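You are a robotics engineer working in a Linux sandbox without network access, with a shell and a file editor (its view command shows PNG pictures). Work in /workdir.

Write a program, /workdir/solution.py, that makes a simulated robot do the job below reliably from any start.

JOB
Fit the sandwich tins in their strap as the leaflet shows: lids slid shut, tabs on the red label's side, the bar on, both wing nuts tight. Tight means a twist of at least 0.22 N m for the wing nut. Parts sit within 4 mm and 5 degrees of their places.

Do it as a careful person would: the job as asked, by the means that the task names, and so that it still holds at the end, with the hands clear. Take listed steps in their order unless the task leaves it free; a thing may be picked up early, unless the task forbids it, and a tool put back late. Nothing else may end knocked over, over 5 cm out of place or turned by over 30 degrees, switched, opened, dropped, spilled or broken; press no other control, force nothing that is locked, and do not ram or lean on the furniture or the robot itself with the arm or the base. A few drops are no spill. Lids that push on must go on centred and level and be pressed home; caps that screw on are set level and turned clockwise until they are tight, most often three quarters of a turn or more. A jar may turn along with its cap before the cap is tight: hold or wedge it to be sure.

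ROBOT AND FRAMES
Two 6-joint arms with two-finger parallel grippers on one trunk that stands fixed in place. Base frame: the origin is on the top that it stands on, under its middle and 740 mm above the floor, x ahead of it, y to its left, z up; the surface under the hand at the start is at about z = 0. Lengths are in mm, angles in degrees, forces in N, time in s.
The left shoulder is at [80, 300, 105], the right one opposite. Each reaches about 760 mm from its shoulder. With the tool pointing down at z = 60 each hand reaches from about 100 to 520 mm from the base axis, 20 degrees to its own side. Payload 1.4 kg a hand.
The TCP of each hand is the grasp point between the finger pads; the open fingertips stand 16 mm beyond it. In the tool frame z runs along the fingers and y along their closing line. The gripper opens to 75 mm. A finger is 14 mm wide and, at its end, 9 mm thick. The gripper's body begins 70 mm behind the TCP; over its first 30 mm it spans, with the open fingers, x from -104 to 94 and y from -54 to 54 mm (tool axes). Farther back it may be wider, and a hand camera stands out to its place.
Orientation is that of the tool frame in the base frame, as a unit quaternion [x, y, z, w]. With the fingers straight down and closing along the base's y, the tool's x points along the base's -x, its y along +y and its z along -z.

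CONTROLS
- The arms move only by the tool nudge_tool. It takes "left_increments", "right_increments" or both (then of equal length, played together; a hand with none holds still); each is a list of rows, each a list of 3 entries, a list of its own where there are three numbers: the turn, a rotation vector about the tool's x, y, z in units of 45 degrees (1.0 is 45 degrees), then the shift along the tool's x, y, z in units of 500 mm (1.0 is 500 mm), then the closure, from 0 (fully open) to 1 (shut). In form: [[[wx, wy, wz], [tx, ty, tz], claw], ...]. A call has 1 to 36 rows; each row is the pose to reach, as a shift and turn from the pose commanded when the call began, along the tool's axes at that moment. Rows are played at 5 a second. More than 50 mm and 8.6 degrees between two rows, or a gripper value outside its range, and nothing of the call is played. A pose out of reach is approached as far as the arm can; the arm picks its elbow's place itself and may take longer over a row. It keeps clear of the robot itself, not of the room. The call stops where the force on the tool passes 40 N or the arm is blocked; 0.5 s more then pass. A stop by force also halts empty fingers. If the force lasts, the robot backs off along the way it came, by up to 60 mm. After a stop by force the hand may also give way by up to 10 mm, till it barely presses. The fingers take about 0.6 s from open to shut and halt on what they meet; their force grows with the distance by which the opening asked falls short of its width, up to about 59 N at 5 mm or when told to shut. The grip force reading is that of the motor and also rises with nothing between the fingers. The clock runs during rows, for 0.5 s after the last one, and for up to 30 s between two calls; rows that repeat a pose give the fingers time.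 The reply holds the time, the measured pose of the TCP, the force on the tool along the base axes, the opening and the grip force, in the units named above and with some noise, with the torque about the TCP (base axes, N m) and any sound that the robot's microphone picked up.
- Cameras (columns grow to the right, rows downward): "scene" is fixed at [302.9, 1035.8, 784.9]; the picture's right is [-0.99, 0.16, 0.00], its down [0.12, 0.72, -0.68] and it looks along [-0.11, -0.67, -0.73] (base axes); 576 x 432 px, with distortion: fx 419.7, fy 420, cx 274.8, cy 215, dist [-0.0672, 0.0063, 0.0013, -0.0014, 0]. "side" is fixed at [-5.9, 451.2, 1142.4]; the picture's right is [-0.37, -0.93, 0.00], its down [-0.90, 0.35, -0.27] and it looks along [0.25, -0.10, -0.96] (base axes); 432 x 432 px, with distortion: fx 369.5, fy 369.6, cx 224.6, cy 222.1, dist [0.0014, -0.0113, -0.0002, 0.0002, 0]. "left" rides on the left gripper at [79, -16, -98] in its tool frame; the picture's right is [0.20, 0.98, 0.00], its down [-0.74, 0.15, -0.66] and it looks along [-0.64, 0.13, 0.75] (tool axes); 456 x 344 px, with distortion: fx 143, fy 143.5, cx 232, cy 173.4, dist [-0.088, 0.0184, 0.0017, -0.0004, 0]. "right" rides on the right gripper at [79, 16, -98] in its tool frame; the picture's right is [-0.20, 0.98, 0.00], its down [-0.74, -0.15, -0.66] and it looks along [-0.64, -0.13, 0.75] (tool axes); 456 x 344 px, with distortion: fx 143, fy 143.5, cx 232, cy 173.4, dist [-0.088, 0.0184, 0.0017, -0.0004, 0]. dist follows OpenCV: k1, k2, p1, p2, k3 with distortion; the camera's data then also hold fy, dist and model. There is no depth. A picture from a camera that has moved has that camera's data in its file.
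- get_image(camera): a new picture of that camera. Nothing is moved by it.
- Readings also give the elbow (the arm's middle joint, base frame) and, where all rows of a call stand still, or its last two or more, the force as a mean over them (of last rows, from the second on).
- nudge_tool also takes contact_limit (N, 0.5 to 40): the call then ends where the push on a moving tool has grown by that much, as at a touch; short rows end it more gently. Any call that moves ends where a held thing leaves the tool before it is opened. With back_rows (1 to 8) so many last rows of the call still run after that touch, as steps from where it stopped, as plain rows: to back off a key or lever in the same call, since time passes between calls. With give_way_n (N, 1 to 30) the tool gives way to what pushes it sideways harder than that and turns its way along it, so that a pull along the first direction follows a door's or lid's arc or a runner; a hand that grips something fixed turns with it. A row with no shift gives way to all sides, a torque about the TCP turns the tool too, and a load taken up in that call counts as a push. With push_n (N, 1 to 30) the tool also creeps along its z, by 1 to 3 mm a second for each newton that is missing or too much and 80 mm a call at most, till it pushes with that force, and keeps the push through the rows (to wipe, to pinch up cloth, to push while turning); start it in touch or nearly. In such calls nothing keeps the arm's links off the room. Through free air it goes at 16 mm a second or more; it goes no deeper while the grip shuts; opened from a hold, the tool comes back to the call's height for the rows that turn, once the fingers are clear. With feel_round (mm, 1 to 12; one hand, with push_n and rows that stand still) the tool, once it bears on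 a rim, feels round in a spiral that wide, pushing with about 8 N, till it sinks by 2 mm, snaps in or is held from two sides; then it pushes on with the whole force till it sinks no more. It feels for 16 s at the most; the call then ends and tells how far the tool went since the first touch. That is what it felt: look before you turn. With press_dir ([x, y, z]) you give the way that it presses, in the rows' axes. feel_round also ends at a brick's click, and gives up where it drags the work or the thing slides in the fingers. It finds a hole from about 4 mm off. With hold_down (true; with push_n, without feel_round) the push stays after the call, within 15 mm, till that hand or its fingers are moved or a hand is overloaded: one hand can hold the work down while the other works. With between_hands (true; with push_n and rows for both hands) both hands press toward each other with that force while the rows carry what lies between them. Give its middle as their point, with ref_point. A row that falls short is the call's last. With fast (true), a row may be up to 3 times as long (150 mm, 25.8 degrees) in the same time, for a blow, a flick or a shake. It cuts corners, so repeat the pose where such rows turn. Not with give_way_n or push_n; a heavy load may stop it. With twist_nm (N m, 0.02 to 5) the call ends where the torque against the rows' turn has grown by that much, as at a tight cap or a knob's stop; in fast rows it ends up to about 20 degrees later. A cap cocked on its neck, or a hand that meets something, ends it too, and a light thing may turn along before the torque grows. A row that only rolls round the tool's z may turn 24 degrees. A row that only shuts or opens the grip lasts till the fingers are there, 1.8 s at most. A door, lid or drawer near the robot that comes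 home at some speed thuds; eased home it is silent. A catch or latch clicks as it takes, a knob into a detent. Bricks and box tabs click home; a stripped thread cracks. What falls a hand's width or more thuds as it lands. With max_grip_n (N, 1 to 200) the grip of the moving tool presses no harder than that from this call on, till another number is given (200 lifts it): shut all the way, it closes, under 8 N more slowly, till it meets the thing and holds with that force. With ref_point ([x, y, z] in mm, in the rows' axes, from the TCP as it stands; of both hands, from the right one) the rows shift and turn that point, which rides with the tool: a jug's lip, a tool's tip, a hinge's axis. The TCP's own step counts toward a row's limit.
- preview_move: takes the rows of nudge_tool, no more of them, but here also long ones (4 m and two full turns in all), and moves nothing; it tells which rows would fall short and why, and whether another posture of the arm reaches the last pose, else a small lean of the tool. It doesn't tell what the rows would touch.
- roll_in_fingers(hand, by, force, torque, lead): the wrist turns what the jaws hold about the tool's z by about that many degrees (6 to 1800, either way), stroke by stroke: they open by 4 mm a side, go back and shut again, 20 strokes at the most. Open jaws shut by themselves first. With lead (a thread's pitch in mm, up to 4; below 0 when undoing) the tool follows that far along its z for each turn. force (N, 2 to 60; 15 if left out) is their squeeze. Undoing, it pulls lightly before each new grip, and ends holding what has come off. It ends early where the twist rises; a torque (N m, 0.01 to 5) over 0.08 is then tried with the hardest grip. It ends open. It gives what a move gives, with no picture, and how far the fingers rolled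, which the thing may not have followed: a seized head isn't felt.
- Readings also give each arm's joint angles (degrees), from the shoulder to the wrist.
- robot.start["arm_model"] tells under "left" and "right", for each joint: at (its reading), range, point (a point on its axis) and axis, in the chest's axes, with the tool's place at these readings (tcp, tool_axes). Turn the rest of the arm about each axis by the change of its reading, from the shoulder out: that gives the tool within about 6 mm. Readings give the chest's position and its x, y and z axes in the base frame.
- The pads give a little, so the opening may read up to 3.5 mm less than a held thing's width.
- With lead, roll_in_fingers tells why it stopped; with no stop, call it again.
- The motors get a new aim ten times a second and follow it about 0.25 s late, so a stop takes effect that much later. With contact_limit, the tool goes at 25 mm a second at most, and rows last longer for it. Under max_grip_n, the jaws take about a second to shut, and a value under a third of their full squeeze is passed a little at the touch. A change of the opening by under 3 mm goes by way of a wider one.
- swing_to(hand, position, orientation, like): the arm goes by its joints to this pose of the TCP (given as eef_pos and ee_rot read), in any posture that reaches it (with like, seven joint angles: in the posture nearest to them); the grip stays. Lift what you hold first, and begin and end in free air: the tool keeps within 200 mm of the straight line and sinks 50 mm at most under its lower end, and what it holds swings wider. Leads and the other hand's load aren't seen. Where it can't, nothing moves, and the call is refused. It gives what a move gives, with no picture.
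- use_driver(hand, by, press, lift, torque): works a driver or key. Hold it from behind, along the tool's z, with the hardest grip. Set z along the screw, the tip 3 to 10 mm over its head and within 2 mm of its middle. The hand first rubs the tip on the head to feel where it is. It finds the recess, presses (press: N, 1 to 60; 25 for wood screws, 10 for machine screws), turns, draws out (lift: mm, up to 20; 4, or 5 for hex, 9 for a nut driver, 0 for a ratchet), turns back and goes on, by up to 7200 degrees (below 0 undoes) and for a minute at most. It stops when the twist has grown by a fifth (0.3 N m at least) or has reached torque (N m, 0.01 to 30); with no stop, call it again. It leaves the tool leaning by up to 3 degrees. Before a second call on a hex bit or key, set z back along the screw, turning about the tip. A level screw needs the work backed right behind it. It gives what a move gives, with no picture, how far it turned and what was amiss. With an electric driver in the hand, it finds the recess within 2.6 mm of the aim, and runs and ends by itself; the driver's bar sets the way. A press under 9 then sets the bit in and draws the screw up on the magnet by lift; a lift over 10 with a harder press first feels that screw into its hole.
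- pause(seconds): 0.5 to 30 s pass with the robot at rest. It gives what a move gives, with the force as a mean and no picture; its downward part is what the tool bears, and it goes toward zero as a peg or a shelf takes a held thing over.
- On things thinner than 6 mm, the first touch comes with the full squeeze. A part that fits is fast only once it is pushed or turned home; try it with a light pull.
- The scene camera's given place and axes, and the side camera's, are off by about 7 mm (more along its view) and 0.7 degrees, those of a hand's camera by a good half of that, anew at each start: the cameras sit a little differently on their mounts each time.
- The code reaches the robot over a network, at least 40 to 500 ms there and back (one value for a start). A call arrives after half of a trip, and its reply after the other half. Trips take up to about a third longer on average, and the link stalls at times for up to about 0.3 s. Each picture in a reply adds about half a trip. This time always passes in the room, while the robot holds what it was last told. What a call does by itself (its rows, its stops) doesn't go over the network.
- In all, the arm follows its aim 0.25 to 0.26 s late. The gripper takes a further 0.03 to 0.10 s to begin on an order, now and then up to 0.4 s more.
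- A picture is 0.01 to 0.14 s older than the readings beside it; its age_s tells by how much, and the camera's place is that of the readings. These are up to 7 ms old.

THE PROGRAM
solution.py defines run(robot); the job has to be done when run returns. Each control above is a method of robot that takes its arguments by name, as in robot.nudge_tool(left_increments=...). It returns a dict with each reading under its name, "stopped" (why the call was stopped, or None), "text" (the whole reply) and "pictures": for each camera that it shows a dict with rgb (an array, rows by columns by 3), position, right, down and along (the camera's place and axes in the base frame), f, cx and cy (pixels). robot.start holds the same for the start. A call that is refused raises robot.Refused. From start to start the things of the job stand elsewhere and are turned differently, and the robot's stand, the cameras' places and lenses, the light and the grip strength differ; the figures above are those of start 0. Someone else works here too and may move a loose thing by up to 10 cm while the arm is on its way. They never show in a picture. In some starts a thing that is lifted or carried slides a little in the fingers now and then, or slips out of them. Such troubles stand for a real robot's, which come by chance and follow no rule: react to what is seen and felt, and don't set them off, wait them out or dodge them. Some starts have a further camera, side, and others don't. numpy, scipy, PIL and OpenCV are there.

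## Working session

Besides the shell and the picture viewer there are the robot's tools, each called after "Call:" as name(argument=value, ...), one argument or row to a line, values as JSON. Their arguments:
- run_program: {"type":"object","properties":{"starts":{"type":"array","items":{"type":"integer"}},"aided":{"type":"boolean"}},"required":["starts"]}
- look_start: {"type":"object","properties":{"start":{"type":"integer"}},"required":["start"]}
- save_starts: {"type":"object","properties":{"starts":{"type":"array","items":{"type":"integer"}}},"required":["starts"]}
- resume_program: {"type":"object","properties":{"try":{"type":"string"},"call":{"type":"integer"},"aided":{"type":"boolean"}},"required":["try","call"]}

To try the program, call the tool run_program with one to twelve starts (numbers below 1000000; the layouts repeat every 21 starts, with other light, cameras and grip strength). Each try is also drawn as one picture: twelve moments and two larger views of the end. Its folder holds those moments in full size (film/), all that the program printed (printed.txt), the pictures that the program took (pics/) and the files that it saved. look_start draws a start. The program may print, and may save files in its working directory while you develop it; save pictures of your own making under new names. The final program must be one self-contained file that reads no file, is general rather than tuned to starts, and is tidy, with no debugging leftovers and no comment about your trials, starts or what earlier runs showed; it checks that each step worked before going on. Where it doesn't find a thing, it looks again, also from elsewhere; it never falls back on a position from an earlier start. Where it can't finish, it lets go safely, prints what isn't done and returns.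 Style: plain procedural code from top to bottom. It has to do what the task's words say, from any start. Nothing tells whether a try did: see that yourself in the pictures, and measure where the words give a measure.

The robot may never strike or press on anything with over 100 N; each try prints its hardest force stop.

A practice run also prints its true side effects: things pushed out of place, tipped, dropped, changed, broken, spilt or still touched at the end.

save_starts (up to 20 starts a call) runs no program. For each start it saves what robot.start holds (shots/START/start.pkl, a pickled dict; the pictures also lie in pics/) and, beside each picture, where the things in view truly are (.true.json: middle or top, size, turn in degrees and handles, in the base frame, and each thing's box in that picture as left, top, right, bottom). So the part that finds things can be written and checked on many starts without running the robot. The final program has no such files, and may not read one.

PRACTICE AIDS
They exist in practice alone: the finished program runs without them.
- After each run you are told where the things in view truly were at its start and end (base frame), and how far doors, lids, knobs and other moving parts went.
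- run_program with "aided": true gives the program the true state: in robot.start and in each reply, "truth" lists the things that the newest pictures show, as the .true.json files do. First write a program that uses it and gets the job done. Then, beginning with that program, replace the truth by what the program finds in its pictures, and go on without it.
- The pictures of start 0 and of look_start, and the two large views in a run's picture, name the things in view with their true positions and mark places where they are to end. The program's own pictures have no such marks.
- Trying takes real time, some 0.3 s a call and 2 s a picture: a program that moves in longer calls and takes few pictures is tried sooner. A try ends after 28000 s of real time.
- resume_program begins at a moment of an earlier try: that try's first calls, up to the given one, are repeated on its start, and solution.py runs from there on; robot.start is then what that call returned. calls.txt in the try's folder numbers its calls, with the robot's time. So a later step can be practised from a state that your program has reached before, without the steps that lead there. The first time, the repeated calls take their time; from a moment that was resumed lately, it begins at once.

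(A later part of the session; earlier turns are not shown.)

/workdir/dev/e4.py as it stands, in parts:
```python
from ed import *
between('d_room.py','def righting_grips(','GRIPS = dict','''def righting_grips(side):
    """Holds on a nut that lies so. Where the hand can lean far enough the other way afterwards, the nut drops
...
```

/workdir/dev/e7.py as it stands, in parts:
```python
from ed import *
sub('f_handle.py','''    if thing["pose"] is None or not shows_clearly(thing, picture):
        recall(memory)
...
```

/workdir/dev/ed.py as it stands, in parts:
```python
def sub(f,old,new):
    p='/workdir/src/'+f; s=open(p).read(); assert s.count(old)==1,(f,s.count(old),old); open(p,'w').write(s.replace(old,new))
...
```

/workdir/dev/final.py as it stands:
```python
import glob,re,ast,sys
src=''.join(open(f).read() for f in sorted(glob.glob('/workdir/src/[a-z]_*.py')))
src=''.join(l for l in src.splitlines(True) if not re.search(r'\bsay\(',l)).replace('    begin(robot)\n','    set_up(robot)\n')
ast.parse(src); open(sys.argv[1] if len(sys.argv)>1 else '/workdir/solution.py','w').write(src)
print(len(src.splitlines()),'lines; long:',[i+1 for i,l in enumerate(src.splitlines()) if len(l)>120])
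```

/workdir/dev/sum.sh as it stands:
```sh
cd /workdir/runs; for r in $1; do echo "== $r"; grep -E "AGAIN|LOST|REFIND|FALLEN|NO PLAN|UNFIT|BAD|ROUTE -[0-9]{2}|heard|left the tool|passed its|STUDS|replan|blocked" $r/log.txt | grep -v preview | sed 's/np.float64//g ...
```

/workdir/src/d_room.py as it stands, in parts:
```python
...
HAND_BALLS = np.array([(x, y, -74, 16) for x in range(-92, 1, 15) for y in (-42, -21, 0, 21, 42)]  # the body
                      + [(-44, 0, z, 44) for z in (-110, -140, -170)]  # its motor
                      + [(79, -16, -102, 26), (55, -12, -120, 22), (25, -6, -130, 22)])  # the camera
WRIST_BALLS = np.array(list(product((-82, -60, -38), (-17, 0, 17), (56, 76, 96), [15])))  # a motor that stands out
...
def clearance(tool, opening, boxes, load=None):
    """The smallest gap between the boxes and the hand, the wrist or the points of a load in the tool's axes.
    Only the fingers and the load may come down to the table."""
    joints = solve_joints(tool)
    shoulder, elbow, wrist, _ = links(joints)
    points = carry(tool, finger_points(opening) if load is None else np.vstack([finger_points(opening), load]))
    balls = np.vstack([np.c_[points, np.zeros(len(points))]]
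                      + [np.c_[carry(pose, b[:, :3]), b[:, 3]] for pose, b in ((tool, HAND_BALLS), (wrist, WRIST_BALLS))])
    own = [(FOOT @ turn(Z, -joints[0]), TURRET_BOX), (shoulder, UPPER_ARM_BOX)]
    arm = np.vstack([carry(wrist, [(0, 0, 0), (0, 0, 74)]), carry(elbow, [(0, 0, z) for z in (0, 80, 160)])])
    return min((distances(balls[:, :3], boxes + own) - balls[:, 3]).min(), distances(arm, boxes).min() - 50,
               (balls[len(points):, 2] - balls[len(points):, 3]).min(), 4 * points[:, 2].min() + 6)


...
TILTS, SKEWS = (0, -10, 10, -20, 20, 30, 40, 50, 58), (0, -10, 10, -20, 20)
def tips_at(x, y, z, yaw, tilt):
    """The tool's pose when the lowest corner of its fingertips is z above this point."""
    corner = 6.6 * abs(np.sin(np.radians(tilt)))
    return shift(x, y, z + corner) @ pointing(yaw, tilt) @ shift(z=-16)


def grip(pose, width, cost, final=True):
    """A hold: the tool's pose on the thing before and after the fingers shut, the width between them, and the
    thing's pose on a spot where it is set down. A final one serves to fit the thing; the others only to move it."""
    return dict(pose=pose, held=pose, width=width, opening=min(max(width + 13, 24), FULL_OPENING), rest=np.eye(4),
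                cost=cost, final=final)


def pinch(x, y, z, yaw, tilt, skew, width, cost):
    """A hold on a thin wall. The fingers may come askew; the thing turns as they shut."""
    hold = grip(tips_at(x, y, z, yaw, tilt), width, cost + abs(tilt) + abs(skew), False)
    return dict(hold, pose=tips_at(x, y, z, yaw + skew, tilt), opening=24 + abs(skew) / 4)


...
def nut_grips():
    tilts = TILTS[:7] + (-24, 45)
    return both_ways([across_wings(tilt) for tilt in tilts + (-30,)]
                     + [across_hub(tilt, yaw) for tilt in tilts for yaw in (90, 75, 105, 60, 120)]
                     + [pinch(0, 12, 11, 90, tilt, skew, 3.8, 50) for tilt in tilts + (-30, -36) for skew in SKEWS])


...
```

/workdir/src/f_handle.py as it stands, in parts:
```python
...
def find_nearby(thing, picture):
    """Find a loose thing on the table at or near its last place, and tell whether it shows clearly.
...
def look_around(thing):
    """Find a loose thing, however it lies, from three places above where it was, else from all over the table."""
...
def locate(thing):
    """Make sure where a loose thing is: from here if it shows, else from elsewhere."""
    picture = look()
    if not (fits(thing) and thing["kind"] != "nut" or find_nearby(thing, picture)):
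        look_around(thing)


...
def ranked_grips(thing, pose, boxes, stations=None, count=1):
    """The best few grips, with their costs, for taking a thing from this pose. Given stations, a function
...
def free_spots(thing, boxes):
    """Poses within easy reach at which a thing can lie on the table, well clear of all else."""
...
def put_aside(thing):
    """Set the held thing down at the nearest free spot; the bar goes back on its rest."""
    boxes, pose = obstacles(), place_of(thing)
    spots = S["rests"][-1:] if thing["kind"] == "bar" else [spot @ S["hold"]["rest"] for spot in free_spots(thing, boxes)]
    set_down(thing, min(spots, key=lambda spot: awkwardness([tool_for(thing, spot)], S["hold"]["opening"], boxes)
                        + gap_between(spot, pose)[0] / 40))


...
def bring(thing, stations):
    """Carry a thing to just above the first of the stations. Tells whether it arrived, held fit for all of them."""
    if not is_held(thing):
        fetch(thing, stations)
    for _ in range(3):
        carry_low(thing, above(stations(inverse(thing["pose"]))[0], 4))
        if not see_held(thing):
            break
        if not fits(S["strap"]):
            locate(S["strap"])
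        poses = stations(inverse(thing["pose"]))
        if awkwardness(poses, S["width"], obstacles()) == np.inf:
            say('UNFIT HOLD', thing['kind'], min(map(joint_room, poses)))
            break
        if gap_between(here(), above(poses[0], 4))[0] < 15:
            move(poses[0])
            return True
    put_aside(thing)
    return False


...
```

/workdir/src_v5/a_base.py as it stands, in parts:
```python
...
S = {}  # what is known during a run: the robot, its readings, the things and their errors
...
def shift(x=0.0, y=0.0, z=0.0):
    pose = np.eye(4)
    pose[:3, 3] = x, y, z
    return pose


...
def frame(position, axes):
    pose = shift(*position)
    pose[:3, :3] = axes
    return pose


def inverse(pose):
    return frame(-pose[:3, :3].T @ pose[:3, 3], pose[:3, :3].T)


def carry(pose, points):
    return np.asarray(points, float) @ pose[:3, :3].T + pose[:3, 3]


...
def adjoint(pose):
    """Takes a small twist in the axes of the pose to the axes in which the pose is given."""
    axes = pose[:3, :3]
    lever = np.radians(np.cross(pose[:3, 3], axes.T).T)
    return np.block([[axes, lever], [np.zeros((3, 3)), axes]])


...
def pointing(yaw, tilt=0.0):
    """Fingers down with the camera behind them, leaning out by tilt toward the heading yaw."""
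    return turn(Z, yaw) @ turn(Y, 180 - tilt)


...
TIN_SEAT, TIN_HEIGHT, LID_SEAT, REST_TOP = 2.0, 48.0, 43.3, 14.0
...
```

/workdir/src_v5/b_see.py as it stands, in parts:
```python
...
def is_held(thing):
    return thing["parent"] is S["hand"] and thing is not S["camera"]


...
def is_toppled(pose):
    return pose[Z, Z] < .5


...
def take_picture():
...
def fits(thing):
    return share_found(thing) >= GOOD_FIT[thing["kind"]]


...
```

```bash
cd /workdir; cp -r src src_v6; cat dev/ed.py; python - <<'E'
import sys; sys.path.insert(0,'dev')
from ed import *
sub('d_room.py','''                     + [pinch(0, 12, 11, 90, tilt, skew, 3.8, 50) for tilt in tilts + (-30, -36) for skew in SKEWS])
''','''                     + [pinch(0, 12, 11, 90, tilt, skew, 3.8, 50) for tilt in tilts for skew in SKEWS]
                     + [pinch(0, y, 11, 90, tilt, skew, 3.8, 38 + y)
                        for y, tilt, skew in product((12, 15), (-30, -36), SKEWS + (-30, 30, -40, 40))])
''')
sub('f_handle.py','''        if not fits(S["strap"]):
            locate(S["strap"])
''','''        if not (fits(S["strap"]) or find_nearby(S["strap"], take_picture())):
            put_aside(thing)
            look_around(S["strap"])
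            return False
''')
E
python dev/final.py /tmp/f.py; awk 'length>120{print FILENAME":"FNR": "$0}' src/*.py | grep -v "say("
```

```text
def sub(f,old,new):
    p='/workdir/src/'+f; s=open(p).read(); assert s.count(old)==1,(f,s.count(old),old); open(p,'w').write(s.replace(old,new))
def between(f,a,b,new):
    p='/workdir/src/'+f; s=open(p).read(); i=s.index(a); j=s.index(b,i) if b else len(s); open(p,'w').write(s[:i]+new+s[j:])
1909 lines; long: [332, 498, 869, 924, 971, 973, 1013, 1447, 1520]
src/b_see.py:66:     axes = adjoint(inverse(pose if is_held(thing) else np.eye(4) if thing["parent"] else frame((0, 0, 0), pose[:3, :3])))
src/b_see.py:232:     return np.clip(place, -reach, reach), np.minimum(strength / 12, 1) ** 2 * np.sqrt(strength / (strength[:, :1] + 1e-6))
src/d_room.py:9:     tin=[(-50, 50, y, y + 6, 0, TIN_HEIGHT) for y in (-28, 22)] + [(x, x + 3, -24, 24, 0, TIN_HEIGHT) for x in (-50, 47)],
src/d_room.py:64:                       + [np.c_[carry(pose, b[:, :3]), b[:, 3]] for pose, b in ((tool, HAND_BALLS), (wrist, WRIST_BALLS))])
src/d_room.py:111:     grips = [grip(shift(x, 0, TIN_HEIGHT) @ pointing(0, tilt), 56, abs(tilt) - x) for x in (0, -15, -30) for tilt in TILTS]
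src/d_room.py:113:         grips += [pinch(-22, side * 25, 38, 0, tilt, skew, 6.5, 70), pinch(-48.5, side * 4, 38, side * 90, tilt, skew, 3.2, 70)]
src/d_room.py:153:         tips = [inverse(side) @ tips_at(4 + tilt * (-.1 if yaw else .1), 0, .5, yaw + skew, tilt) for skew in (0, -20, 20)]
src/f_handle.py:186:                 again = ranked_grips(thing, rest, boxes) if is_toppled(rest) else ranked_grips(thing, spot, boxes, stations)
src/f_handle.py:263:     spots = S["rests"][-1:] if thing["kind"] == "bar" else [spot @ S["hold"]["rest"] for spot in free_spots(thing, boxes)]
```

```bash
cd /workdir; python - <<'E'
import sys; sys.path.insert(0,'dev')
from ed import *
sub('b_see.py','''    axes = adjoint(inverse(pose if is_held(thing) else np.eye(4) if thing["parent"] else frame((0, 0, 0), pose[:3, :3])))
''','''    if not is_held(thing):
        pose = np.eye(4) if thing["parent"] else frame((0, 0, 0), pose[:3, :3])
    axes = adjoint(inverse(pose))
''')
sub('b_see.py','''    return np.clip(place, -reach, reach), np.minimum(strength / 12, 1) ** 2 * np.sqrt(strength / (strength[:, :1] + 1e-6))
''','''    credit = np.minimum(strength / 12, 1) ** 2 * np.sqrt(strength / (strength[:, :1] + 1e-6))
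    return np.clip(place, -reach, reach), credit
''')
sub('d_room.py','''    tin=[(-50, 50, y, y + 6, 0, TIN_HEIGHT) for y in (-28, 22)] + [(x, x + 3, -24, 24, 0, TIN_HEIGHT) for x in (-50, 47)],
''','''    tin=[(-50, 50, y, y + 6, 0, TIN_HEIGHT) for y in (-28, 22)] + [(x, x + 3, -24, 24, 0, TIN_HEIGHT)
                                                                   for x in (-50, 47)],
''')
sub('d_room.py','''    balls = np.vstack([np.c_[points, np.zeros(len(points))]]
                      + [np.c_[carry(pose, b[:, :3]), b[:, 3]] for pose, b in ((tool, HAND_BALLS), (wrist, WRIST_BALLS))])
''','''    bulk = [np.c_[carry(pose, b[:, :3]), b[:, 3]] for pose, b in ((tool, HAND_BALLS), (wrist, WRIST_BALLS))]
    balls = np.vstack([np.c_[points, np.zeros(len(points))]] + bulk)
''')
sub('d_room.py','''    grips = [grip(shift(x, 0, TIN_HEIGHT) @ pointing(0, tilt), 56, abs(tilt) - x) for x in (0, -15, -30) for tilt in TILTS]
''','''    grips = [grip(shift(x, 0, TIN_HEIGHT) @ pointing(0, tilt), 56, abs(tilt) - x)
             for x, tilt in product((0, -15, -30), TILTS)]
''')
sub('d_room.py','''        grips += [pinch(-22, side * 25, 38, 0, tilt, skew, 6.5, 70), pinch(-48.5, side * 4, 38, side * 90, tilt, skew, 3.2, 70)]
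''','''        grips += [pinch(-22, side * 25, 38, 0, tilt, skew, 6.5, 70),
                  pinch(-48.5, side * 4, 38, side * 90, tilt, skew, 3.2, 70)]
''')
sub('d_room.py','''        tips = [inverse(side) @ tips_at(4 + tilt * (-.1 if yaw else .1), 0, .5, yaw + skew, tilt) for skew in (0, -20, 20)]
''','''        x = 4 + tilt * (-.1 if yaw else .1)
        tips = [inverse(side) @ tips_at(x, 0, .5, yaw + skew, tilt) for skew in (0, -20, 20)]
''')
sub('f_handle.py','''                again = ranked_grips(thing, rest, boxes) if is_toppled(rest) else ranked_grips(thing, spot, boxes, stations)
''','''                again = (ranked_grips(thing, rest, boxes) if is_toppled(rest)
                         else ranked_grips(thing, spot, boxes, stations))
''')
sub('f_handle.py','''    spots = S["rests"][-1:] if thing["kind"] == "bar" else [spot @ S["hold"]["rest"] for spot in free_spots(thing, boxes)]
''','''    spots = (S["rests"][-1:] if thing["kind"] == "bar"
             else [spot @ S["hold"]["rest"] for spot in free_spots(thing, boxes)])
''')
E
python dev/final.py /tmp/f.py; python dev/build.py y4.py
```

```text
1918 lines; long: []
```

Call:
run_program(
  starts=[154,155,156,157,158,159,160,161,162,163,164,165],
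)

```text
start 154: the program ran to its end; ended at 1185 s after 661 calls; force stops 0; side effects: none; picture: runs/047_start154/film.png
truly, at the start (base frame, mm): tin strap middle [308.0, 270.0, 39.0], turned -90.0 degrees; sandwich tin middle [266.0, 551.0, 24.0], turned -97.0 degrees; sliding lid middle [207.0, -4.0, 13.0], turned -82.0 degrees; sandwich tin middle [200.0, 642.0, 24.0], turned -106.0 degrees; sliding lid middle [189.0, -114.0, 13.0], turned -55.0 degrees; sandwich tin middle [437.0, 554.0, 24.0], turned -87.0 degrees; sliding lid middle [358.0, 15.0, 13.0], turned -83.0 degrees; sandwich tin middle [421.0, 682.0, 24.0], turned -97.0 degrees; sliding lid middle [315.0, -117.0, 13.0], turned -91.0 degrees; locking bar middle [427.0, 272.0, 18.0], turned -90.0 degrees; wing nut middle [171.0, 424.0, 11.0], turned -78.0 degrees; wing nut middle [218.0, 167.0, 11.0], turned -33.0 degrees; bar rest middle [427.0, 272.0, 7.0], turned -90.0 degrees; tin strap leaflet middle [588.0, 286.0, 133.0], turned -85.0 degrees
truly, at the end (base frame, mm): tin strap middle [307.0, 270.0, 39.0], turned -90.0 degrees; sandwich tin middle [308.0, 148.0, 27.0], turned -90.0 degrees; sliding lid middle [307.0, 148.0, 58.0], turned -90.0 degrees; sandwich tin middle [308.0, 230.0, 27.0], turned 90.0 degrees; sliding lid middle [307.0, 311.0, 58.0], turned -90.0 degrees; sandwich tin middle [308.0, 312.0, 27.0], turned -90.0 degrees; sliding lid middle [307.0, 230.0, 58.0], turned -90.0 degrees; sandwich tin middle [308.0, 393.0, 27.0], turned 90.0 degrees; sliding lid middle [307.0, 392.0, 58.0], turned -90.0 degrees; locking bar middle [308.0, 271.0, 57.0], turned -90.0 degrees; wing nut middle [307.0, 450.0, 72.0], turned -94.0 degrees; wing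 nut middle [307.0, 90.0, 72.0], turned 11.0 degrees; bar rest middle [427.0, 272.0, 7.0], turned -90.0 degrees; tin strap leaflet middle [588.0, 286.0, 133.0], turned -85.0 degrees

start 155: the program ran to its end; ended at 1235 s after 632 calls; force stops 0; side effects: none; picture: runs/047_start155/film.png
truly, at the start (base frame, mm): tin strap middle [335.0, 278.0, 39.0], turned -90.0 degrees; sandwich tin middle [265.0, 528.0, 24.0], turned -91.0 degrees; sliding lid middle [209.0, -9.0, 13.0], turned -85.0 degrees; sandwich tin middle [279.0, 644.0, 24.0], turned -73.0 degrees; sliding lid middle [230.0, -137.0, 13.0], turned -66.0 degrees; sandwich tin middle [396.0, 540.0, 24.0], turned -87.0 degrees; sliding lid middle [495.0, 6.0, 13.0], turned -96.0 degrees; sandwich tin middle [477.0, 642.0, 24.0], turned -72.0 degrees; sliding lid middle [388.0, -136.0, 13.0], turned -77.0 degrees; locking bar middle [450.0, 282.0, 18.0], turned -92.0 degrees; wing nut middle [192.0, 385.0, 11.0], turned -140.0 degrees; wing nut middle [167.0, 61.0, 11.0], turned -57.0 degrees; bar rest middle [450.0, 282.0, 7.0], turned -92.0 degrees; tin strap leaflet middle [603.0, 295.0, 133.0], turned -93.0 degrees
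truly, at the end (base frame, mm): tin strap middle [337.0, 278.0, 39.0], turned -91.0 degrees; sandwich tin middle [336.0, 155.0, 27.0], turned -90.0 degrees; sliding lid middle [335.0, 155.0, 58.0], turned -90.0 degrees; sandwich tin middle [337.0, 237.0, 27.0], turned -91.0 degrees; sliding lid middle [336.0, 238.0, 58.0], turned -91.0 degrees; sandwich tin middle [337.0, 319.0, 27.0], turned -90.0 degrees; sliding lid middle [336.0, 318.0, 58.0], turned -90.0 degrees; sandwich tin middle [338.0, 400.0, 27.0], turned -90.0 degrees; sliding lid middle [337.0, 400.0, 58.0], turned -90.0 degrees; locking bar middle [337.0, 279.0, 57.0], turned -90.0 degrees; wing nut middle [338.0, 458.0, 72.0], turned 89.0 degrees; wing nut middle [335.0, 98.0, 72.0], turned -166.0 degrees; bar rest middle [450.0, 282.0, 7.0], turned -92.0 degrees; tin strap leaflet middle [603.0, 295.0, 133.0], turned -93.0 degrees

start 156: the program ran to its end; ended at 1176 s after 587 calls; force stops 0; side effects: none; picture: runs/047_start156/film.png
truly, at the start (base frame, mm): tin strap middle [332.0, 288.0, 39.0], turned -92.0 degrees; sandwich tin middle [243.0, 543.0, 24.0], turned -94.0 degrees; sliding lid middle [186.0, 12.0, 13.0], turned -92.0 degrees; sandwich tin middle [272.0, 678.0, 24.0], turned -86.0 degrees; sliding lid middle [206.0, -123.0, 13.0], turned -91.0 degrees; sandwich tin middle [391.0, 545.0, 24.0], turned -75.0 degrees; sliding lid middle [327.0, 25.0, 13.0], turned -89.0 degrees; sandwich tin middle [471.0, 631.0, 24.0], turned -88.0 degrees; sliding lid middle [371.0, -137.0, 13.0], turned -83.0 degrees; locking bar middle [444.0, 267.0, 18.0], turned -90.0 degrees; wing nut middle [202.0, 334.0, 11.0], turned -90.0 degrees; wing nut middle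 [203.0, 109.0, 11.0], turned -76.0 degrees; bar rest middle [444.0, 267.0, 7.0], turned -90.0 degrees; tin strap leaflet middle [585.0, 262.0, 133.0], turned -91.0 degrees
truly, at the end (base frame, mm): tin strap middle [330.0, 288.0, 39.0], turned -92.0 degrees; sandwich tin middle [328.0, 166.0, 27.0], turned -92.0 degrees; sliding lid middle [326.0, 167.0, 58.0], turned -91.0 degrees; sandwich tin middle [332.0, 328.0, 27.0], turned -91.0 degrees; sliding lid middle [331.0, 328.0, 58.0], turned -91.0 degrees; sandwich tin middle [330.0, 247.0, 27.0], turned -92.0 degrees; sliding lid middle [329.0, 248.0, 58.0], turned -92.0 degrees; sandwich tin middle [334.0, 410.0, 27.0], turned -92.0 degrees; sliding lid middle [334.0, 410.0, 58.0], turned -92.0 degrees; locking bar middle [331.0, 289.0, 57.0], turned -92.0 degrees; wing nut middle [335.0, 468.0, 72.0], turned -89.0 degrees; wing nut middle [325.0, 108.0, 72.0], turned 15.0 degrees; bar rest middle [444.0, 267.0, 7.0], turned -90.0 degrees; tin strap leaflet middle [585.0, 262.0, 133.0], turned -91.0 degrees

start 157: the program ran to its end; ended at 1267 s after 575 calls; force stops 0; side effects: none; picture: runs/047_start157/film.png
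truly, at the start (base frame, mm): tin strap middle [299.0, 281.0, 39.0], turned -91.0 degrees; sandwich tin middle [217.0, 545.0, 24.0], turned -90.0 degrees; sliding lid middle [179.0, -2.0, 13.0], turned -90.0 degrees; sandwich tin middle [265.0, 656.0, 24.0], turned -100.0 degrees; sliding lid middle [180.0, -123.0, 13.0], turned -84.0 degrees; sandwich tin middle [348.0, 523.0, 24.0], turned -94.0 degrees; sliding lid middle [411.0, 0.0, 13.0], turned -84.0 degrees; sandwich tin middle [476.0, 631.0, 24.0], turned -92.0 degrees; sliding lid middle [385.0, -137.0, 13.0], turned -85.0 degrees; locking bar middle [420.0, 260.0, 18.0], turned -87.0 degrees; wing nut middle [158.0, 386.0, 11.0], turned -117.0 degrees; wing nut middle [173.0, 186.0, 11.0], turned -79.0 degrees; bar rest middle [420.0, 260.0, 7.0], turned -87.0 degrees; tin strap leaflet middle [583.0, 359.0, 133.0], turned -87.0 degrees
truly, at the end (base frame, mm): tin strap middle [299.0, 281.0, 39.0], turned -92.0 degrees; sandwich tin middle [297.0, 159.0, 27.0], turned -92.0 degrees; sliding lid middle [296.0, 159.0, 58.0], turned -92.0 degrees; sandwich tin middle [301.0, 321.0, 27.0], turned 89.0 degrees; sliding lid middle [298.0, 240.0, 58.0], turned -91.0 degrees; sandwich tin middle [299.0, 239.0, 27.0], turned -91.0 degrees; sliding lid middle [299.0, 321.0, 58.0], turned -91.0 degrees; sandwich tin middle [303.0, 403.0, 27.0], turned -91.0 degrees; sliding lid middle [302.0, 403.0, 58.0], turned -91.0 degrees; locking bar middle [300.0, 280.0, 57.0], turned -91.0 degrees; wing nut middle [304.0, 461.0, 72.0], turned -128.0 degrees; wing nut middle [295.0, 101.0, 72.0], turned -158.0 degrees; bar rest middle [420.0, 260.0, 7.0], turned -87.0 degrees; tin strap leaflet middle [583.0, 359.0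, 133.0], turned -87.0 degrees

start 158: the program ran to its end; ended at 1426 s after 798 calls; force stops 0; side effects: none; picture: runs/047_start158/film.png
truly, at the start (base frame, mm): tin strap middle [416.0, 211.0, 39.0], turned -134.0 degrees; sandwich tin middle [486.0, 482.0, 24.0], turned -137.0 degrees; sliding lid middle [149.0, 59.0, 13.0], turned -130.0 degrees; sandwich tin middle [567.0, 571.0, 24.0], turned -122.0 degrees; sliding lid middle [99.0, -60.0, 13.0], turned -140.0 degrees; sandwich tin middle [665.0, 318.0, 24.0], turned -143.0 degrees; sliding lid middle [262.0, -38.0, 13.0], turned -142.0 degrees; sandwich tin middle [781.0, 335.0, 24.0], turned -115.0 degrees; sliding lid middle [371.0, -146.0, 13.0], turned -112.0 degrees; locking bar middle [494.0, 104.0, 18.0], turned -127.0 degrees; wing nut middle [414.0, 360.0, 11.0], turned -140.0 degrees; wing nut middle [207.0, 316.0, 11.0], turned -106.0 degrees; bar rest middle [494.0, 104.0, 7.0], turned -127.0 degrees; tin strap leaflet middle [660.0, 17.0, 133.0], turned -140.0 degrees
truly, at the end (base frame, mm): tin strap middle [415.0, 212.0, 39.0], turned -133.0 degrees; sandwich tin middle [332.0, 123.0, 27.0], turned 47.0 degrees; sliding lid middle [332.0, 124.0, 58.0], turned -133.0 degrees; sandwich tin middle [388.0, 183.0, 27.0], turned -133.0 degrees; sliding lid middle [387.0, 183.0, 58.0], turned -133.0 degrees; sandwich tin middle [443.0, 241.0, 27.0], turned -133.0 degrees; sliding lid middle [442.0, 241.0, 58.0], turned -133.0 degrees; sandwich tin middle [500.0, 302.0, 27.0], turned -132.0 degrees; sliding lid middle [498.0, 302.0, 58.0], turned -132.0 degrees; locking bar middle [416.0, 213.0, 57.0], turned -133.0 degrees; wing nut middle [538.0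, 344.0, 72.0], turned -121.0 degrees; wing nut middle [292.0, 81.0, 72.0], turned -169.0 degrees; bar rest middle [494.0, 104.0, 7.0], turned -127.0 degrees

start 159: the program ran to its end; ended at 940 s after 545 calls; force stops 2, the hardest at 84 N; side effects: none; picture: runs/047_start159/film.png
truly, at the start (base frame, mm): tin strap middle [326.0, 253.0, 39.0], turned -91.0 degrees; sandwich tin middle [204.0, 546.0, 24.0], turned -96.0 degrees; sliding lid middle [215.0, -2.0, 13.0], turned -94.0 degrees; sandwich tin middle [163.0, 656.0, 24.0], turned -77.0 degrees; sliding lid middle [220.0, -103.0, 13.0], turned -80.0 degrees; sandwich tin middle [391.0, 551.0, 24.0], turned -93.0 degrees; sliding lid middle [379.0, 4.0, 13.0], turned -84.0 degrees; sandwich tin middle [490.0, 631.0, 24.0], turned -96.0 degrees; sliding lid middle [506.0, -99.0, 13.0], turned -87.0 degrees; locking bar middle [425.0, 266.0, 18.0], turned -88.0 degrees; wing nut middle [120.0, 416.0, 11.0], turned -97.0 degrees; wing nut middle [136.0, 97.0, 11.0], turned -104.0 degrees; bar rest middle [425.0, 266.0, 7.0], turned -88.0 degrees; tin strap leaflet middle [601.0, 286.0, 133.0], turned -98.0 degrees
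truly, at the end (base frame, mm): tin strap middle [345.0, 252.0, 39.0], turned -96.0 degrees; sandwich tin middle [332.0, 128.0, 27.0], turned -96.0 degrees; sliding lid middle [331.0, 129.0, 58.0], turned -96.0 degrees; sandwich tin middle [341.0, 210.0, 27.0], turned -96.0 degrees; sliding lid middle [340.0, 210.0, 58.0], turned -96.0 degrees; sandwich tin middle [349.0, 292.0, 27.0], turned -96.0 degrees; sliding lid middle [348.0, 292.0, 58.0], turned -96.0 degrees; sandwich tin middle [359.0, 373.0, 27.0], turned -96.0 degrees; sliding lid middle [357.0, 372.0, 58.0], turned -96.0 degrees; locking bar middle [432.0, 266.0, 18.0], turned -92.0 degrees; wing nut middle [120.0, 416.0, 11.0], turned -97.0 degrees; wing nut middle [136.0, 97.0, 11.0], turned -104.0 degrees; bar rest middle [433.0, 266.0, 7.0], turned -92.0 degrees; tin strap leaflet middle [601.0, 286.0, 133.0], turned -98.0 degrees
Stopped: could not pick up a bar. Not fitted: bar, nut, nut.

start 160: the program ran to its end; ended at 1356 s after 661 calls; force stops 0; side effects: none; picture: runs/047_start160/film.png
truly, at the start (base frame, mm): tin strap middle [401.0, 202.0, 39.0], turned -135.0 degrees; sandwich tin middle [581.0, 394.0, 24.0], turned -145.0 degrees; sliding lid middle [177.0, 45.0, 13.0], turned -136.0 degrees; sandwich tin middle [525.0, 545.0, 24.0], turned -146.0 degrees; sliding lid middle [125.0, -46.0, 13.0], turned -117.0 degrees; sandwich tin middle [726.0, 261.0, 24.0], turned -137.0 degrees; sliding lid middle [284.0, -82.0, 13.0], turned -134.0 degrees; sandwich tin middle [708.0, 465.0, 24.0], turned -154.0 degrees; sliding lid middle [235.0, -185.0, 13.0], turned -142.0 degrees; locking bar middle [481.0, 124.0, 18.0], turned -133.0 degrees;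 wing nut middle [484.0, 430.0, 11.0], turned 174.0 degrees; wing nut middle [241.0, 253.0, 11.0], turned -78.0 degrees; tin strap leaflet middle [620.0, -29.0, 133.0], turned -141.0 degrees
truly, at the end (base frame, mm): tin strap middle [401.0, 202.0, 39.0], turned -135.0 degrees; sandwich tin middle [372.0, 171.0, 27.0], turned 45.0 degrees; sliding lid middle [313.0, 114.0, 58.0], turned -135.0 degrees; sandwich tin middle [314.0, 114.0, 27.0], turned -135.0 degrees; sliding lid middle [371.0, 172.0, 58.0], turned -135.0 degrees; sandwich tin middle [431.0, 231.0, 27.0], turned -135.0 degrees; sliding lid middle [431.0, 232.0, 58.0], turned -135.0 degrees; sandwich tin middle [489.0, 288.0, 27.0], turned -135.0 degrees; sliding lid middle [488.0, 289.0, 58.0], turned -135.0 degrees; locking bar middle [401.0, 201.0, 57.0], turned -135.0 degrees; wing nut middle [420.0, 359.0, 7.0], turned 128.0 degrees; wing nut middle [274.0, 75.0, 72.0], turned -169.0 degrees; bar rest middle [481.0, 124.0, 7.0], turned -133.0 degrees
Stopped: could not pick up a nut. Not fitted: nut.

start 161: the program ran to its end; ended at 1297 s after 710 calls; force stops 0; side effects: none; picture: runs/047_start161/film.png
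truly, at the start (base frame, mm): tin strap middle [311.0, 257.0, 39.0], turned -94.0 degrees; sandwich tin middle [202.0, 524.0, 24.0], turned -89.0 degrees; sliding lid middle [229.0, 9.0, 13.0], turned -97.0 degrees; sandwich tin middle [206.0, 663.0, 24.0], turned -116.0 degrees; sliding lid middle [261.0, -144.0, 13.0], turned -95.0 degrees; sandwich tin middle [376.0, 526.0, 24.0], turned -92.0 degrees; sliding lid middle [368.0, 0.0, 13.0], turned -87.0 degrees; sandwich tin middle [432.0, 668.0, 24.0], turned -62.0 degrees; sliding lid middle [450.0, -132.0, 13.0], turned -64.0 degrees; locking bar middle [428.0, 283.0, 18.0], turned -87.0 degrees; wing nut middle [176.0, 392.0, 11.0], turned -83.0 degrees; wing nut middle [134.0, 205.0, 11.0], turned -44.0 degrees; bar rest middle [428.0, 283.0, 7.0], turned -87.0 degrees; tin strap leaflet middle [594.0, 311.0, 133.0], turned -86.0 degrees
truly, at the end (base frame, mm): tin strap middle [311.0, 257.0, 39.0], turned -94.0 degrees; sandwich tin middle [303.0, 135.0, 27.0], turned -94.0 degrees; sliding lid middle [302.0, 136.0, 58.0], turned -94.0 degrees; sandwich tin middle [314.0, 297.0, 27.0], turned 86.0 degrees; sliding lid middle [313.0, 298.0, 58.0], turned -94.0 degrees; sandwich tin middle [308.0, 216.0, 27.0], turned -94.0 degrees; sliding lid middle [307.0, 217.0, 58.0], turned -94.0 degrees; sandwich tin middle [321.0, 379.0, 27.0], turned -94.0 degrees; sliding lid middle [319.0, 379.0, 58.0], turned -94.0 degrees; locking bar middle [312.0, 257.0, 57.0], turned -94.0 degrees; wing nut middle [324.0, 437.0, 72.0], turned -99.0 degrees; wing nut middle [297.0, 78.0, 72.0], turned 13.0 degrees; bar rest middle [428.0, 283.0, 7.0], turned -87.0 degrees; tin strap leaflet middle [594.0, 311.0,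 133.0], turned -86.0 degrees

start 162: the program ran to its end; ended at 1383 s after 735 calls; force stops 0; side effects: none; picture: runs/047_start162/film.png
truly, at the start (base frame, mm): tin strap middle [435.0, 190.0, 39.0], turned -136.0 degrees; sandwich tin middle [554.0, 423.0, 24.0], turned -121.0 degrees; sliding lid middle [188.0, 26.0, 13.0], turned -144.0 degrees; sandwich tin middle [652.0, 480.0, 24.0], turned -144.0 degrees; sliding lid middle [116.0, -43.0, 13.0], turned -141.0 degrees; sandwich tin middle [690.0, 261.0, 24.0], turned -137.0 degrees; sliding lid middle [328.0, -80.0, 13.0], turned -137.0 degrees; sandwich tin middle [787.0, 341.0, 24.0], turned -123.0 degrees; sliding lid middle [191.0, -177.0, 13.0], turned -128.0 degrees; locking bar middle [496.0, 93.0, 18.0], turned -141.0 degrees; wing nut middle [328.0, 381.0, 11.0], turned -158.0 degrees; wing nut middle [192.0, 142.0, 11.0], turned -119.0 degrees; bar rest middle [496.0, 93.0, 7.0], turned -141.0 degrees; tin strap leaflet middle [576.0, -93.0, 133.0], turned -137.0 degrees
truly, at the end (base frame, mm): tin strap middle [435.0, 191.0, 39.0], turned -136.0 degrees; sandwich tin middle [346.0, 105.0, 27.0], turned -136.0 degrees; sliding lid middle [345.0, 105.0, 58.0], turned -136.0 degrees; sandwich tin middle [406.0, 161.0, 27.0], turned -136.0 degrees; sliding lid middle [405.0, 162.0, 58.0], turned -136.0 degrees; sandwich tin middle [465.0, 219.0, 27.0], turned -136.0 degrees; sliding lid middle [464.0, 219.0, 58.0], turned -136.0 degrees; sandwich tin middle [524.0, 275.0, 27.0], turned -136.0 degrees; sliding lid middle [523.0, 275.0, 58.0], turned -136.0 degrees; locking bar middle [436.0, 191.0, 57.0], turned -136.0 degrees; wing nut middle [565.0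, 315.0, 72.0], turned 52.0 degrees; wing nut middle [305.0, 66.0, 72.0], turned -170.0 degrees; bar rest middle [496.0, 93.0, 7.0], turned -141.0 degrees; tin strap leaflet middle [576.0, -93.0, 133.0], turned -137.0 degrees

start 163: the program ran to its end; ended at 1454 s after 767 calls; force stops 0; side effects: none; picture: runs/047_start163/film.png
truly, at the start (base frame, mm): tin strap middle [315.0, 262.0, 39.0], turned -86.0 degrees; sandwich tin middle [196.0, 535.0, 24.0], turned -97.0 degrees; sliding lid middle [223.0, 0.0, 13.0], turned -78.0 degrees; sandwich tin middle [214.0, 647.0, 24.0], turned -121.0 degrees; sliding lid middle [163.0, -107.0, 13.0], turned -105.0 degrees; sandwich tin middle [423.0, 514.0, 24.0], turned -85.0 degrees; sliding lid middle [379.0, 3.0, 13.0], turned -75.0 degrees; sandwich tin middle [526.0, 617.0, 24.0], turned -51.0 degrees; sliding lid middle [360.0, -138.0, 13.0], turned -112.0 degrees; locking bar middle [440.0, 275.0, 18.0], turned -99.0 degrees; wing nut middle [181.0, 437.0, 11.0], turned -87.0 degrees; wing nut middle [140.0, 103.0, 11.0], turned -37.0 degrees; bar rest middle [440.0, 275.0, 7.0], turned -99.0 degrees; tin strap leaflet middle [618.0, 310.0, 133.0], turned -92.0 degrees
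truly, at the end (base frame, mm): tin strap middle [315.0, 262.0, 39.0], turned -86.0 degrees; sandwich tin middle [324.0, 139.0, 27.0], turned 94.0 degrees; sliding lid middle [323.0, 138.0, 58.0], turned -86.0 degrees; sandwich tin middle [318.0, 220.0, 27.0], turned 94.0 degrees; sliding lid middle [318.0, 220.0, 58.0], turned -86.0 degrees; sandwich tin middle [313.0, 302.0, 27.0], turned -86.0 degrees; sliding lid middle [312.0, 303.0, 58.0], turned -86.0 degrees; sandwich tin middle [307.0, 384.0, 27.0], turned -86.0 degrees; sliding lid middle [305.0, 383.0, 58.0], turned -86.0 degrees; locking bar middle [316.0, 261.0, 57.0], turned -86.0 degrees; wing nut middle [302.0, 441.0, 72.0], turned -95.0 degrees; wing nut middle [327.0, 82.0, 72.0], turned -166.0 degrees; bar rest middle [440.0, 275.0, 7.0], turned -99.0 degrees; tin strap leaflet middle [618.0, 310.0, 133.0], turned -92.0 degrees

start 164: the program ran to its end; ended at 1176 s after 629 calls; force stops 0; side effects: none; picture: runs/047_start164/film.png
truly, at the start (base frame, mm): tin strap middle [307.0, 272.0, 39.0], turned -94.0 degrees; sandwich tin middle [245.0, 546.0, 24.0], turned -98.0 degrees; sliding lid middle [214.0, 4.0, 13.0], turned -101.0 degrees; sandwich tin middle [268.0, 656.0, 24.0], turned -106.0 degrees; sliding lid middle [237.0, -129.0, 13.0], turned -79.0 degrees; sandwich tin middle [369.0, 529.0, 24.0], turned -90.0 degrees; sliding lid middle [458.0, -6.0, 13.0], turned -84.0 degrees; sandwich tin middle [536.0, 624.0, 24.0], turned -113.0 degrees; sliding lid middle [484.0, -104.0, 13.0], turned -92.0 degrees; locking bar middle [422.0, 250.0, 18.0], turned -89.0 degrees; wing nut middle [160.0, 492.0, 11.0], turned -104.0 degrees; wing nut middle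 [87.0, 137.0, 11.0], turned -58.0 degrees; bar rest middle [422.0, 250.0, 7.0], turned -89.0 degrees; tin strap leaflet middle [581.0, 292.0, 133.0], turned -88.0 degrees
truly, at the end (base frame, mm): tin strap middle [308.0, 272.0, 39.0], turned -94.0 degrees; sandwich tin middle [300.0, 149.0, 27.0], turned -94.0 degrees; sliding lid middle [299.0, 149.0, 58.0], turned -94.0 degrees; sandwich tin middle [312.0, 312.0, 27.0], turned 86.0 degrees; sliding lid middle [305.0, 230.0, 58.0], turned -94.0 degrees; sandwich tin middle [306.0, 230.0, 27.0], turned -94.0 degrees; sliding lid middle [311.0, 312.0, 58.0], turned -94.0 degrees; sandwich tin middle [317.0, 394.0, 27.0], turned -93.0 degrees; sliding lid middle [316.0, 393.0, 58.0], turned -93.0 degrees; locking bar middle [308.0, 272.0, 57.0], turned -94.0 degrees; wing nut middle [321.0, 451.0, 72.0], turned 74.0 degrees; wing nut middle [295.0, 92.0, 72.0], turned -166.0 degrees; bar rest middle [422.0, 250.0, 7.0], turned -89.0 degrees; tin strap leaflet middle [581.0, 292.0, 133.0], turned -88.0 degrees

start 165: the program ran to its end; ended at 1236 s after 682 calls; force stops 0; side effects: none; picture: runs/047_start165/film.png
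truly, at the start (base frame, mm): tin strap middle [328.0, 287.0, 39.0], turned -93.0 degrees; sandwich tin middle [198.0, 541.0, 24.0], turned -76.0 degrees; sliding lid middle [259.0, 8.0, 13.0], turned -96.0 degrees; sandwich tin middle [260.0, 654.0, 24.0], turned -98.0 degrees; sliding lid middle [211.0, -125.0, 13.0], turned -50.0 degrees; sandwich tin middle [390.0, 548.0, 24.0], turned -103.0 degrees; sliding lid middle [471.0, -7.0, 13.0], turned -85.0 degrees; sandwich tin middle [522.0, 578.0, 24.0], turned -51.0 degrees; sliding lid middle [456.0, -104.0, 13.0], turned -78.0 degrees; locking bar middle [439.0, 255.0, 18.0], turned -90.0 degrees; wing nut middle [185.0, 404.0, 11.0], turned -99.0 degrees; wing nut middle [106.0, 182.0, 11.0], turned -98.0 degrees; bar rest middle [439.0, 255.0, 7.0], turned -90.0 degrees; tin strap leaflet middle [602.0, 271.0, 133.0], turned -86.0 degrees
truly, at the end (base frame, mm): tin strap middle [328.0, 287.0, 39.0], turned -94.0 degrees; sandwich tin middle [321.0, 165.0, 27.0], turned -94.0 degrees; sliding lid middle [320.0, 166.0, 58.0], turned -94.0 degrees; sandwich tin middle [326.0, 245.0, 27.0], turned 86.0 degrees; sliding lid middle [325.0, 245.0, 58.0], turned -94.0 degrees; sandwich tin middle [331.0, 327.0, 27.0], turned -93.0 degrees; sliding lid middle [331.0, 327.0, 58.0], turned -93.0 degrees; sandwich tin middle [337.0, 410.0, 27.0], turned -94.0 degrees; sliding lid middle [336.0, 410.0, 58.0], turned -93.0 degrees; locking bar middle [328.0, 287.0, 57.0], turned -94.0 degrees; wing nut middle [340.0, 467.0, 72.0], turned -91.0 degrees; wing nut middle [316.0, 108.0, 72.0], turned 16.0 degrees; bar rest middle [439.0, 255.0, 7.0], turned -90.0 degrees; tin strap leaflet middle [602.0, 271.0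, 133.0], turned -86.0 degrees
```

```bash
cd /workdir; bash dev/sum.sh "047_*" 24
```

```text
== 047_start154
#55 REFIND tin (([-70.1, -13.7,   0. ,   0. ,   0. ,   0.6]), (0.86))
#55 replan tin 71.08 0.6
#108 AGAIN tin
#212 AGAIN lid
#355 replan nut 2.76 17.44
#358 replan nut 2.54 16.5
== 047_start155
#105 AGAIN tin
#215 ROUTE -23.13 [(22.351598153041504), (10.36302838743599)]
#291 AGAIN lid
#318 AGAIN lid
== 047_start156
#431 REFIND nut (([  1.3, -93.6,   0. ,   0. ,   0. ,   8.2]), (0.81))
#431 replan nut 93.56 8.17
== 047_start157
#259 AGAIN lid
#313 replan nut 3.11 13.42
#317 replan nut 2.75 14.32
== 047_start158
#218   ! bring>carry_low  1 (left hand): the held thing left the tool
#220 LOST lid 0.1
#223 AGAIN lid
#237   ! bring>carry_low  8 (left hand): the held thing left the tool
#239 LOST lid 0.0
#242 REFIND lid (([ 38.3, -39.3,   0. ,   0. ,   0. ,   0.5]), (0.84))
#242 AGAIN lid
#708 BAD WIDTH nut 21.1 14.8
#713 BAD WIDTH nut 21.0 14.8
== 047_start159
#106 REFIND tin (([-6.5, -6.4,  0. ,  0. ,  0. ,  0.1]), (0.7))
#108 REFIND tin None
#110 REFIND tin None
#110 REFIND tin None
#116 FALLEN tin [(0.9), (0.9), (0.85), (0.85), (0.85)] [531.7 635.2   0.    0.    0.  176. ]
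#154 REFIND strap None
#154 REFIND bar None
#155 REFIND strap None
#157 REFIND strap None
#162 REFIND strap None
#168 AGAIN tin
#195 AGAIN tin
#344 replan lid 0.1 0.0
#386   ! bring>carry_low  8 (left hand): the force on the tool passed its limit at 84 N (the readings are from after the stop
#389   ! bring>carry_low  6 (left hand): the force on the tool passed its limit at 63 N (the readings are from after the stop
#398 AGAIN lid
#453 NO PLAN bar [473.  273.3  14.   -0.    0.   -1.4]
#459 FALLEN bar [(0.88), (0.89), (0.83), (0.83), (0.83)] [472.1 274.5  14.    0.    0.   -1.7]
#459 NO PLAN bar [472.1 274.5  14.    0.    0.   -1.7]
#465 FALLEN bar [(0.87), (0.86), (0.8), (0.81), (0.81)] [472.7 273.7  14.    0.    0.   -1.7]
#465 NO PLAN bar [472.7 273.7  14.    0.    0.   -1.7]
#471 FALLEN bar [(0.86), (0.87), (0.8), (0.83), (0.83)] [472.9 273.5  14.   -0.   -0.  178.3]
#471 NO PLAN bar [472.9 273.5  14.   -0.   -0.  178.3]
#477 FALLEN bar [(0.86), (0.82), (0.83), (0.86), (0.82)] [472.8 273.4  14.   -0.   -0.  178.4]
== 047_start160
#405 AGAIN lid
#577 NO PLAN nut [517.3 233.9   0.    0.    0.  -74.6]
#583 FALLEN nut [(0.69), (0.71), (0.06), (0.06)] [ 704.9  162.3    0.    -0.    -0.  -176.9]
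#583 NO PLAN nut [ 704.9  162.3    0.    -0.    -0.  -176.9]
#589 FALLEN nut [(0.69), (0.6), (0.7), (0.36)] [701.2 155.5   0.    0.    0.  -57. ]
#589 NO PLAN nut [701.2 155.5   0.    0.    0.  -57. ]
#595 FALLEN nut [(0.75), (0.68), (0.72), (0.64)] [700.7 154.2   0.    0.    0.  -55.4]
#595 NO PLAN nut [700.7 154.2   0.    0.    0.  -55.4]
#601 FALLEN nut [(0.73), (0.62), (0.66), (0.7)] [ 644.7  108.9    0.    -0.    -0.  -160.6]
#601 NO PLAN nut [ 644.7  108.9    0.    -0.    -0.  -160.6]
#607 FALLEN nut [(0.66), (0.62), (0.06), (0.06)] [643.8 108.4   0.    0.    0.   -2.5]
#607 NO PLAN nut [643.8 108.4   0.    0.    0.   -2.5]
#613 FALLEN nut [(0.06), (0.6), (0.59), (0.06)] [595.4  70.7   0.    0.    0.  176.5]
#613 NO PLAN nut [595.4  70.7   0.    0.    0.  176.5]
#619 FALLEN nut [(0.64), (0.66), (0.54), (0.51)] [ 526.1   16.1    0.    -0.    -0.  -177. ]
#619 NO PLAN nut [ 526.1   16.1    0.    -0.    -0.  -177. ]
#625 FALLEN nut [(0.73), (0.7), (0.65), (0.06)] [ 524.4    8.7    0.    -0.    -0.  -173.5]
#625 NO PLAN nut [ 524.4    8.7    0.    -0.    -0.  -173.5]
#631 FALLEN nut [(0.73), (0.68), (0.68), (0.61)] [ 524.7   14.6    0.    -0.    -0.  -172.5]
#631 NO PLAN nut [ 524.7   14.6    0.    -0.    -0.  -172.5]
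#637 FALLEN nut [(0.67), (0.67), (0.59), (0.71)] [698.7 151.7   0.    0.    0.  147.6]
#637 NO PLAN nut [698.7 151.7   0.    0.    0.  147.6]
#643 FALLEN nut [(0.71), (0.67), (0.65), (0.54)] [619.1  92.    0.    0.    0.  -66. ]
#643 NO PLAN nut [619.1  92.    0.    0.    0.  -66. ]
== 047_start161
#354 ROUTE -21.19 [(17.289985977346788), (15.195588366976644)]
== 047_start162
#354 ROUTE -10.42 [(5.157042079907333), (8.191891215691692)]
== 047_start163
== 047_start164
#42 REFIND lid None
#42 REFIND lid None
#43 REFIND strap None
#56 AGAIN tin
== 047_start165
#124 AGAIN tin
#153   ! bring>carry_low  14 (left hand): the held thing left the tool
#155 LOST lid 0.0
#158 REFIND lid (([ 29.5, -35.1,   0. ,   0. ,   0. ,   2.1]), (0.86))
#158 AGAIN lid
```

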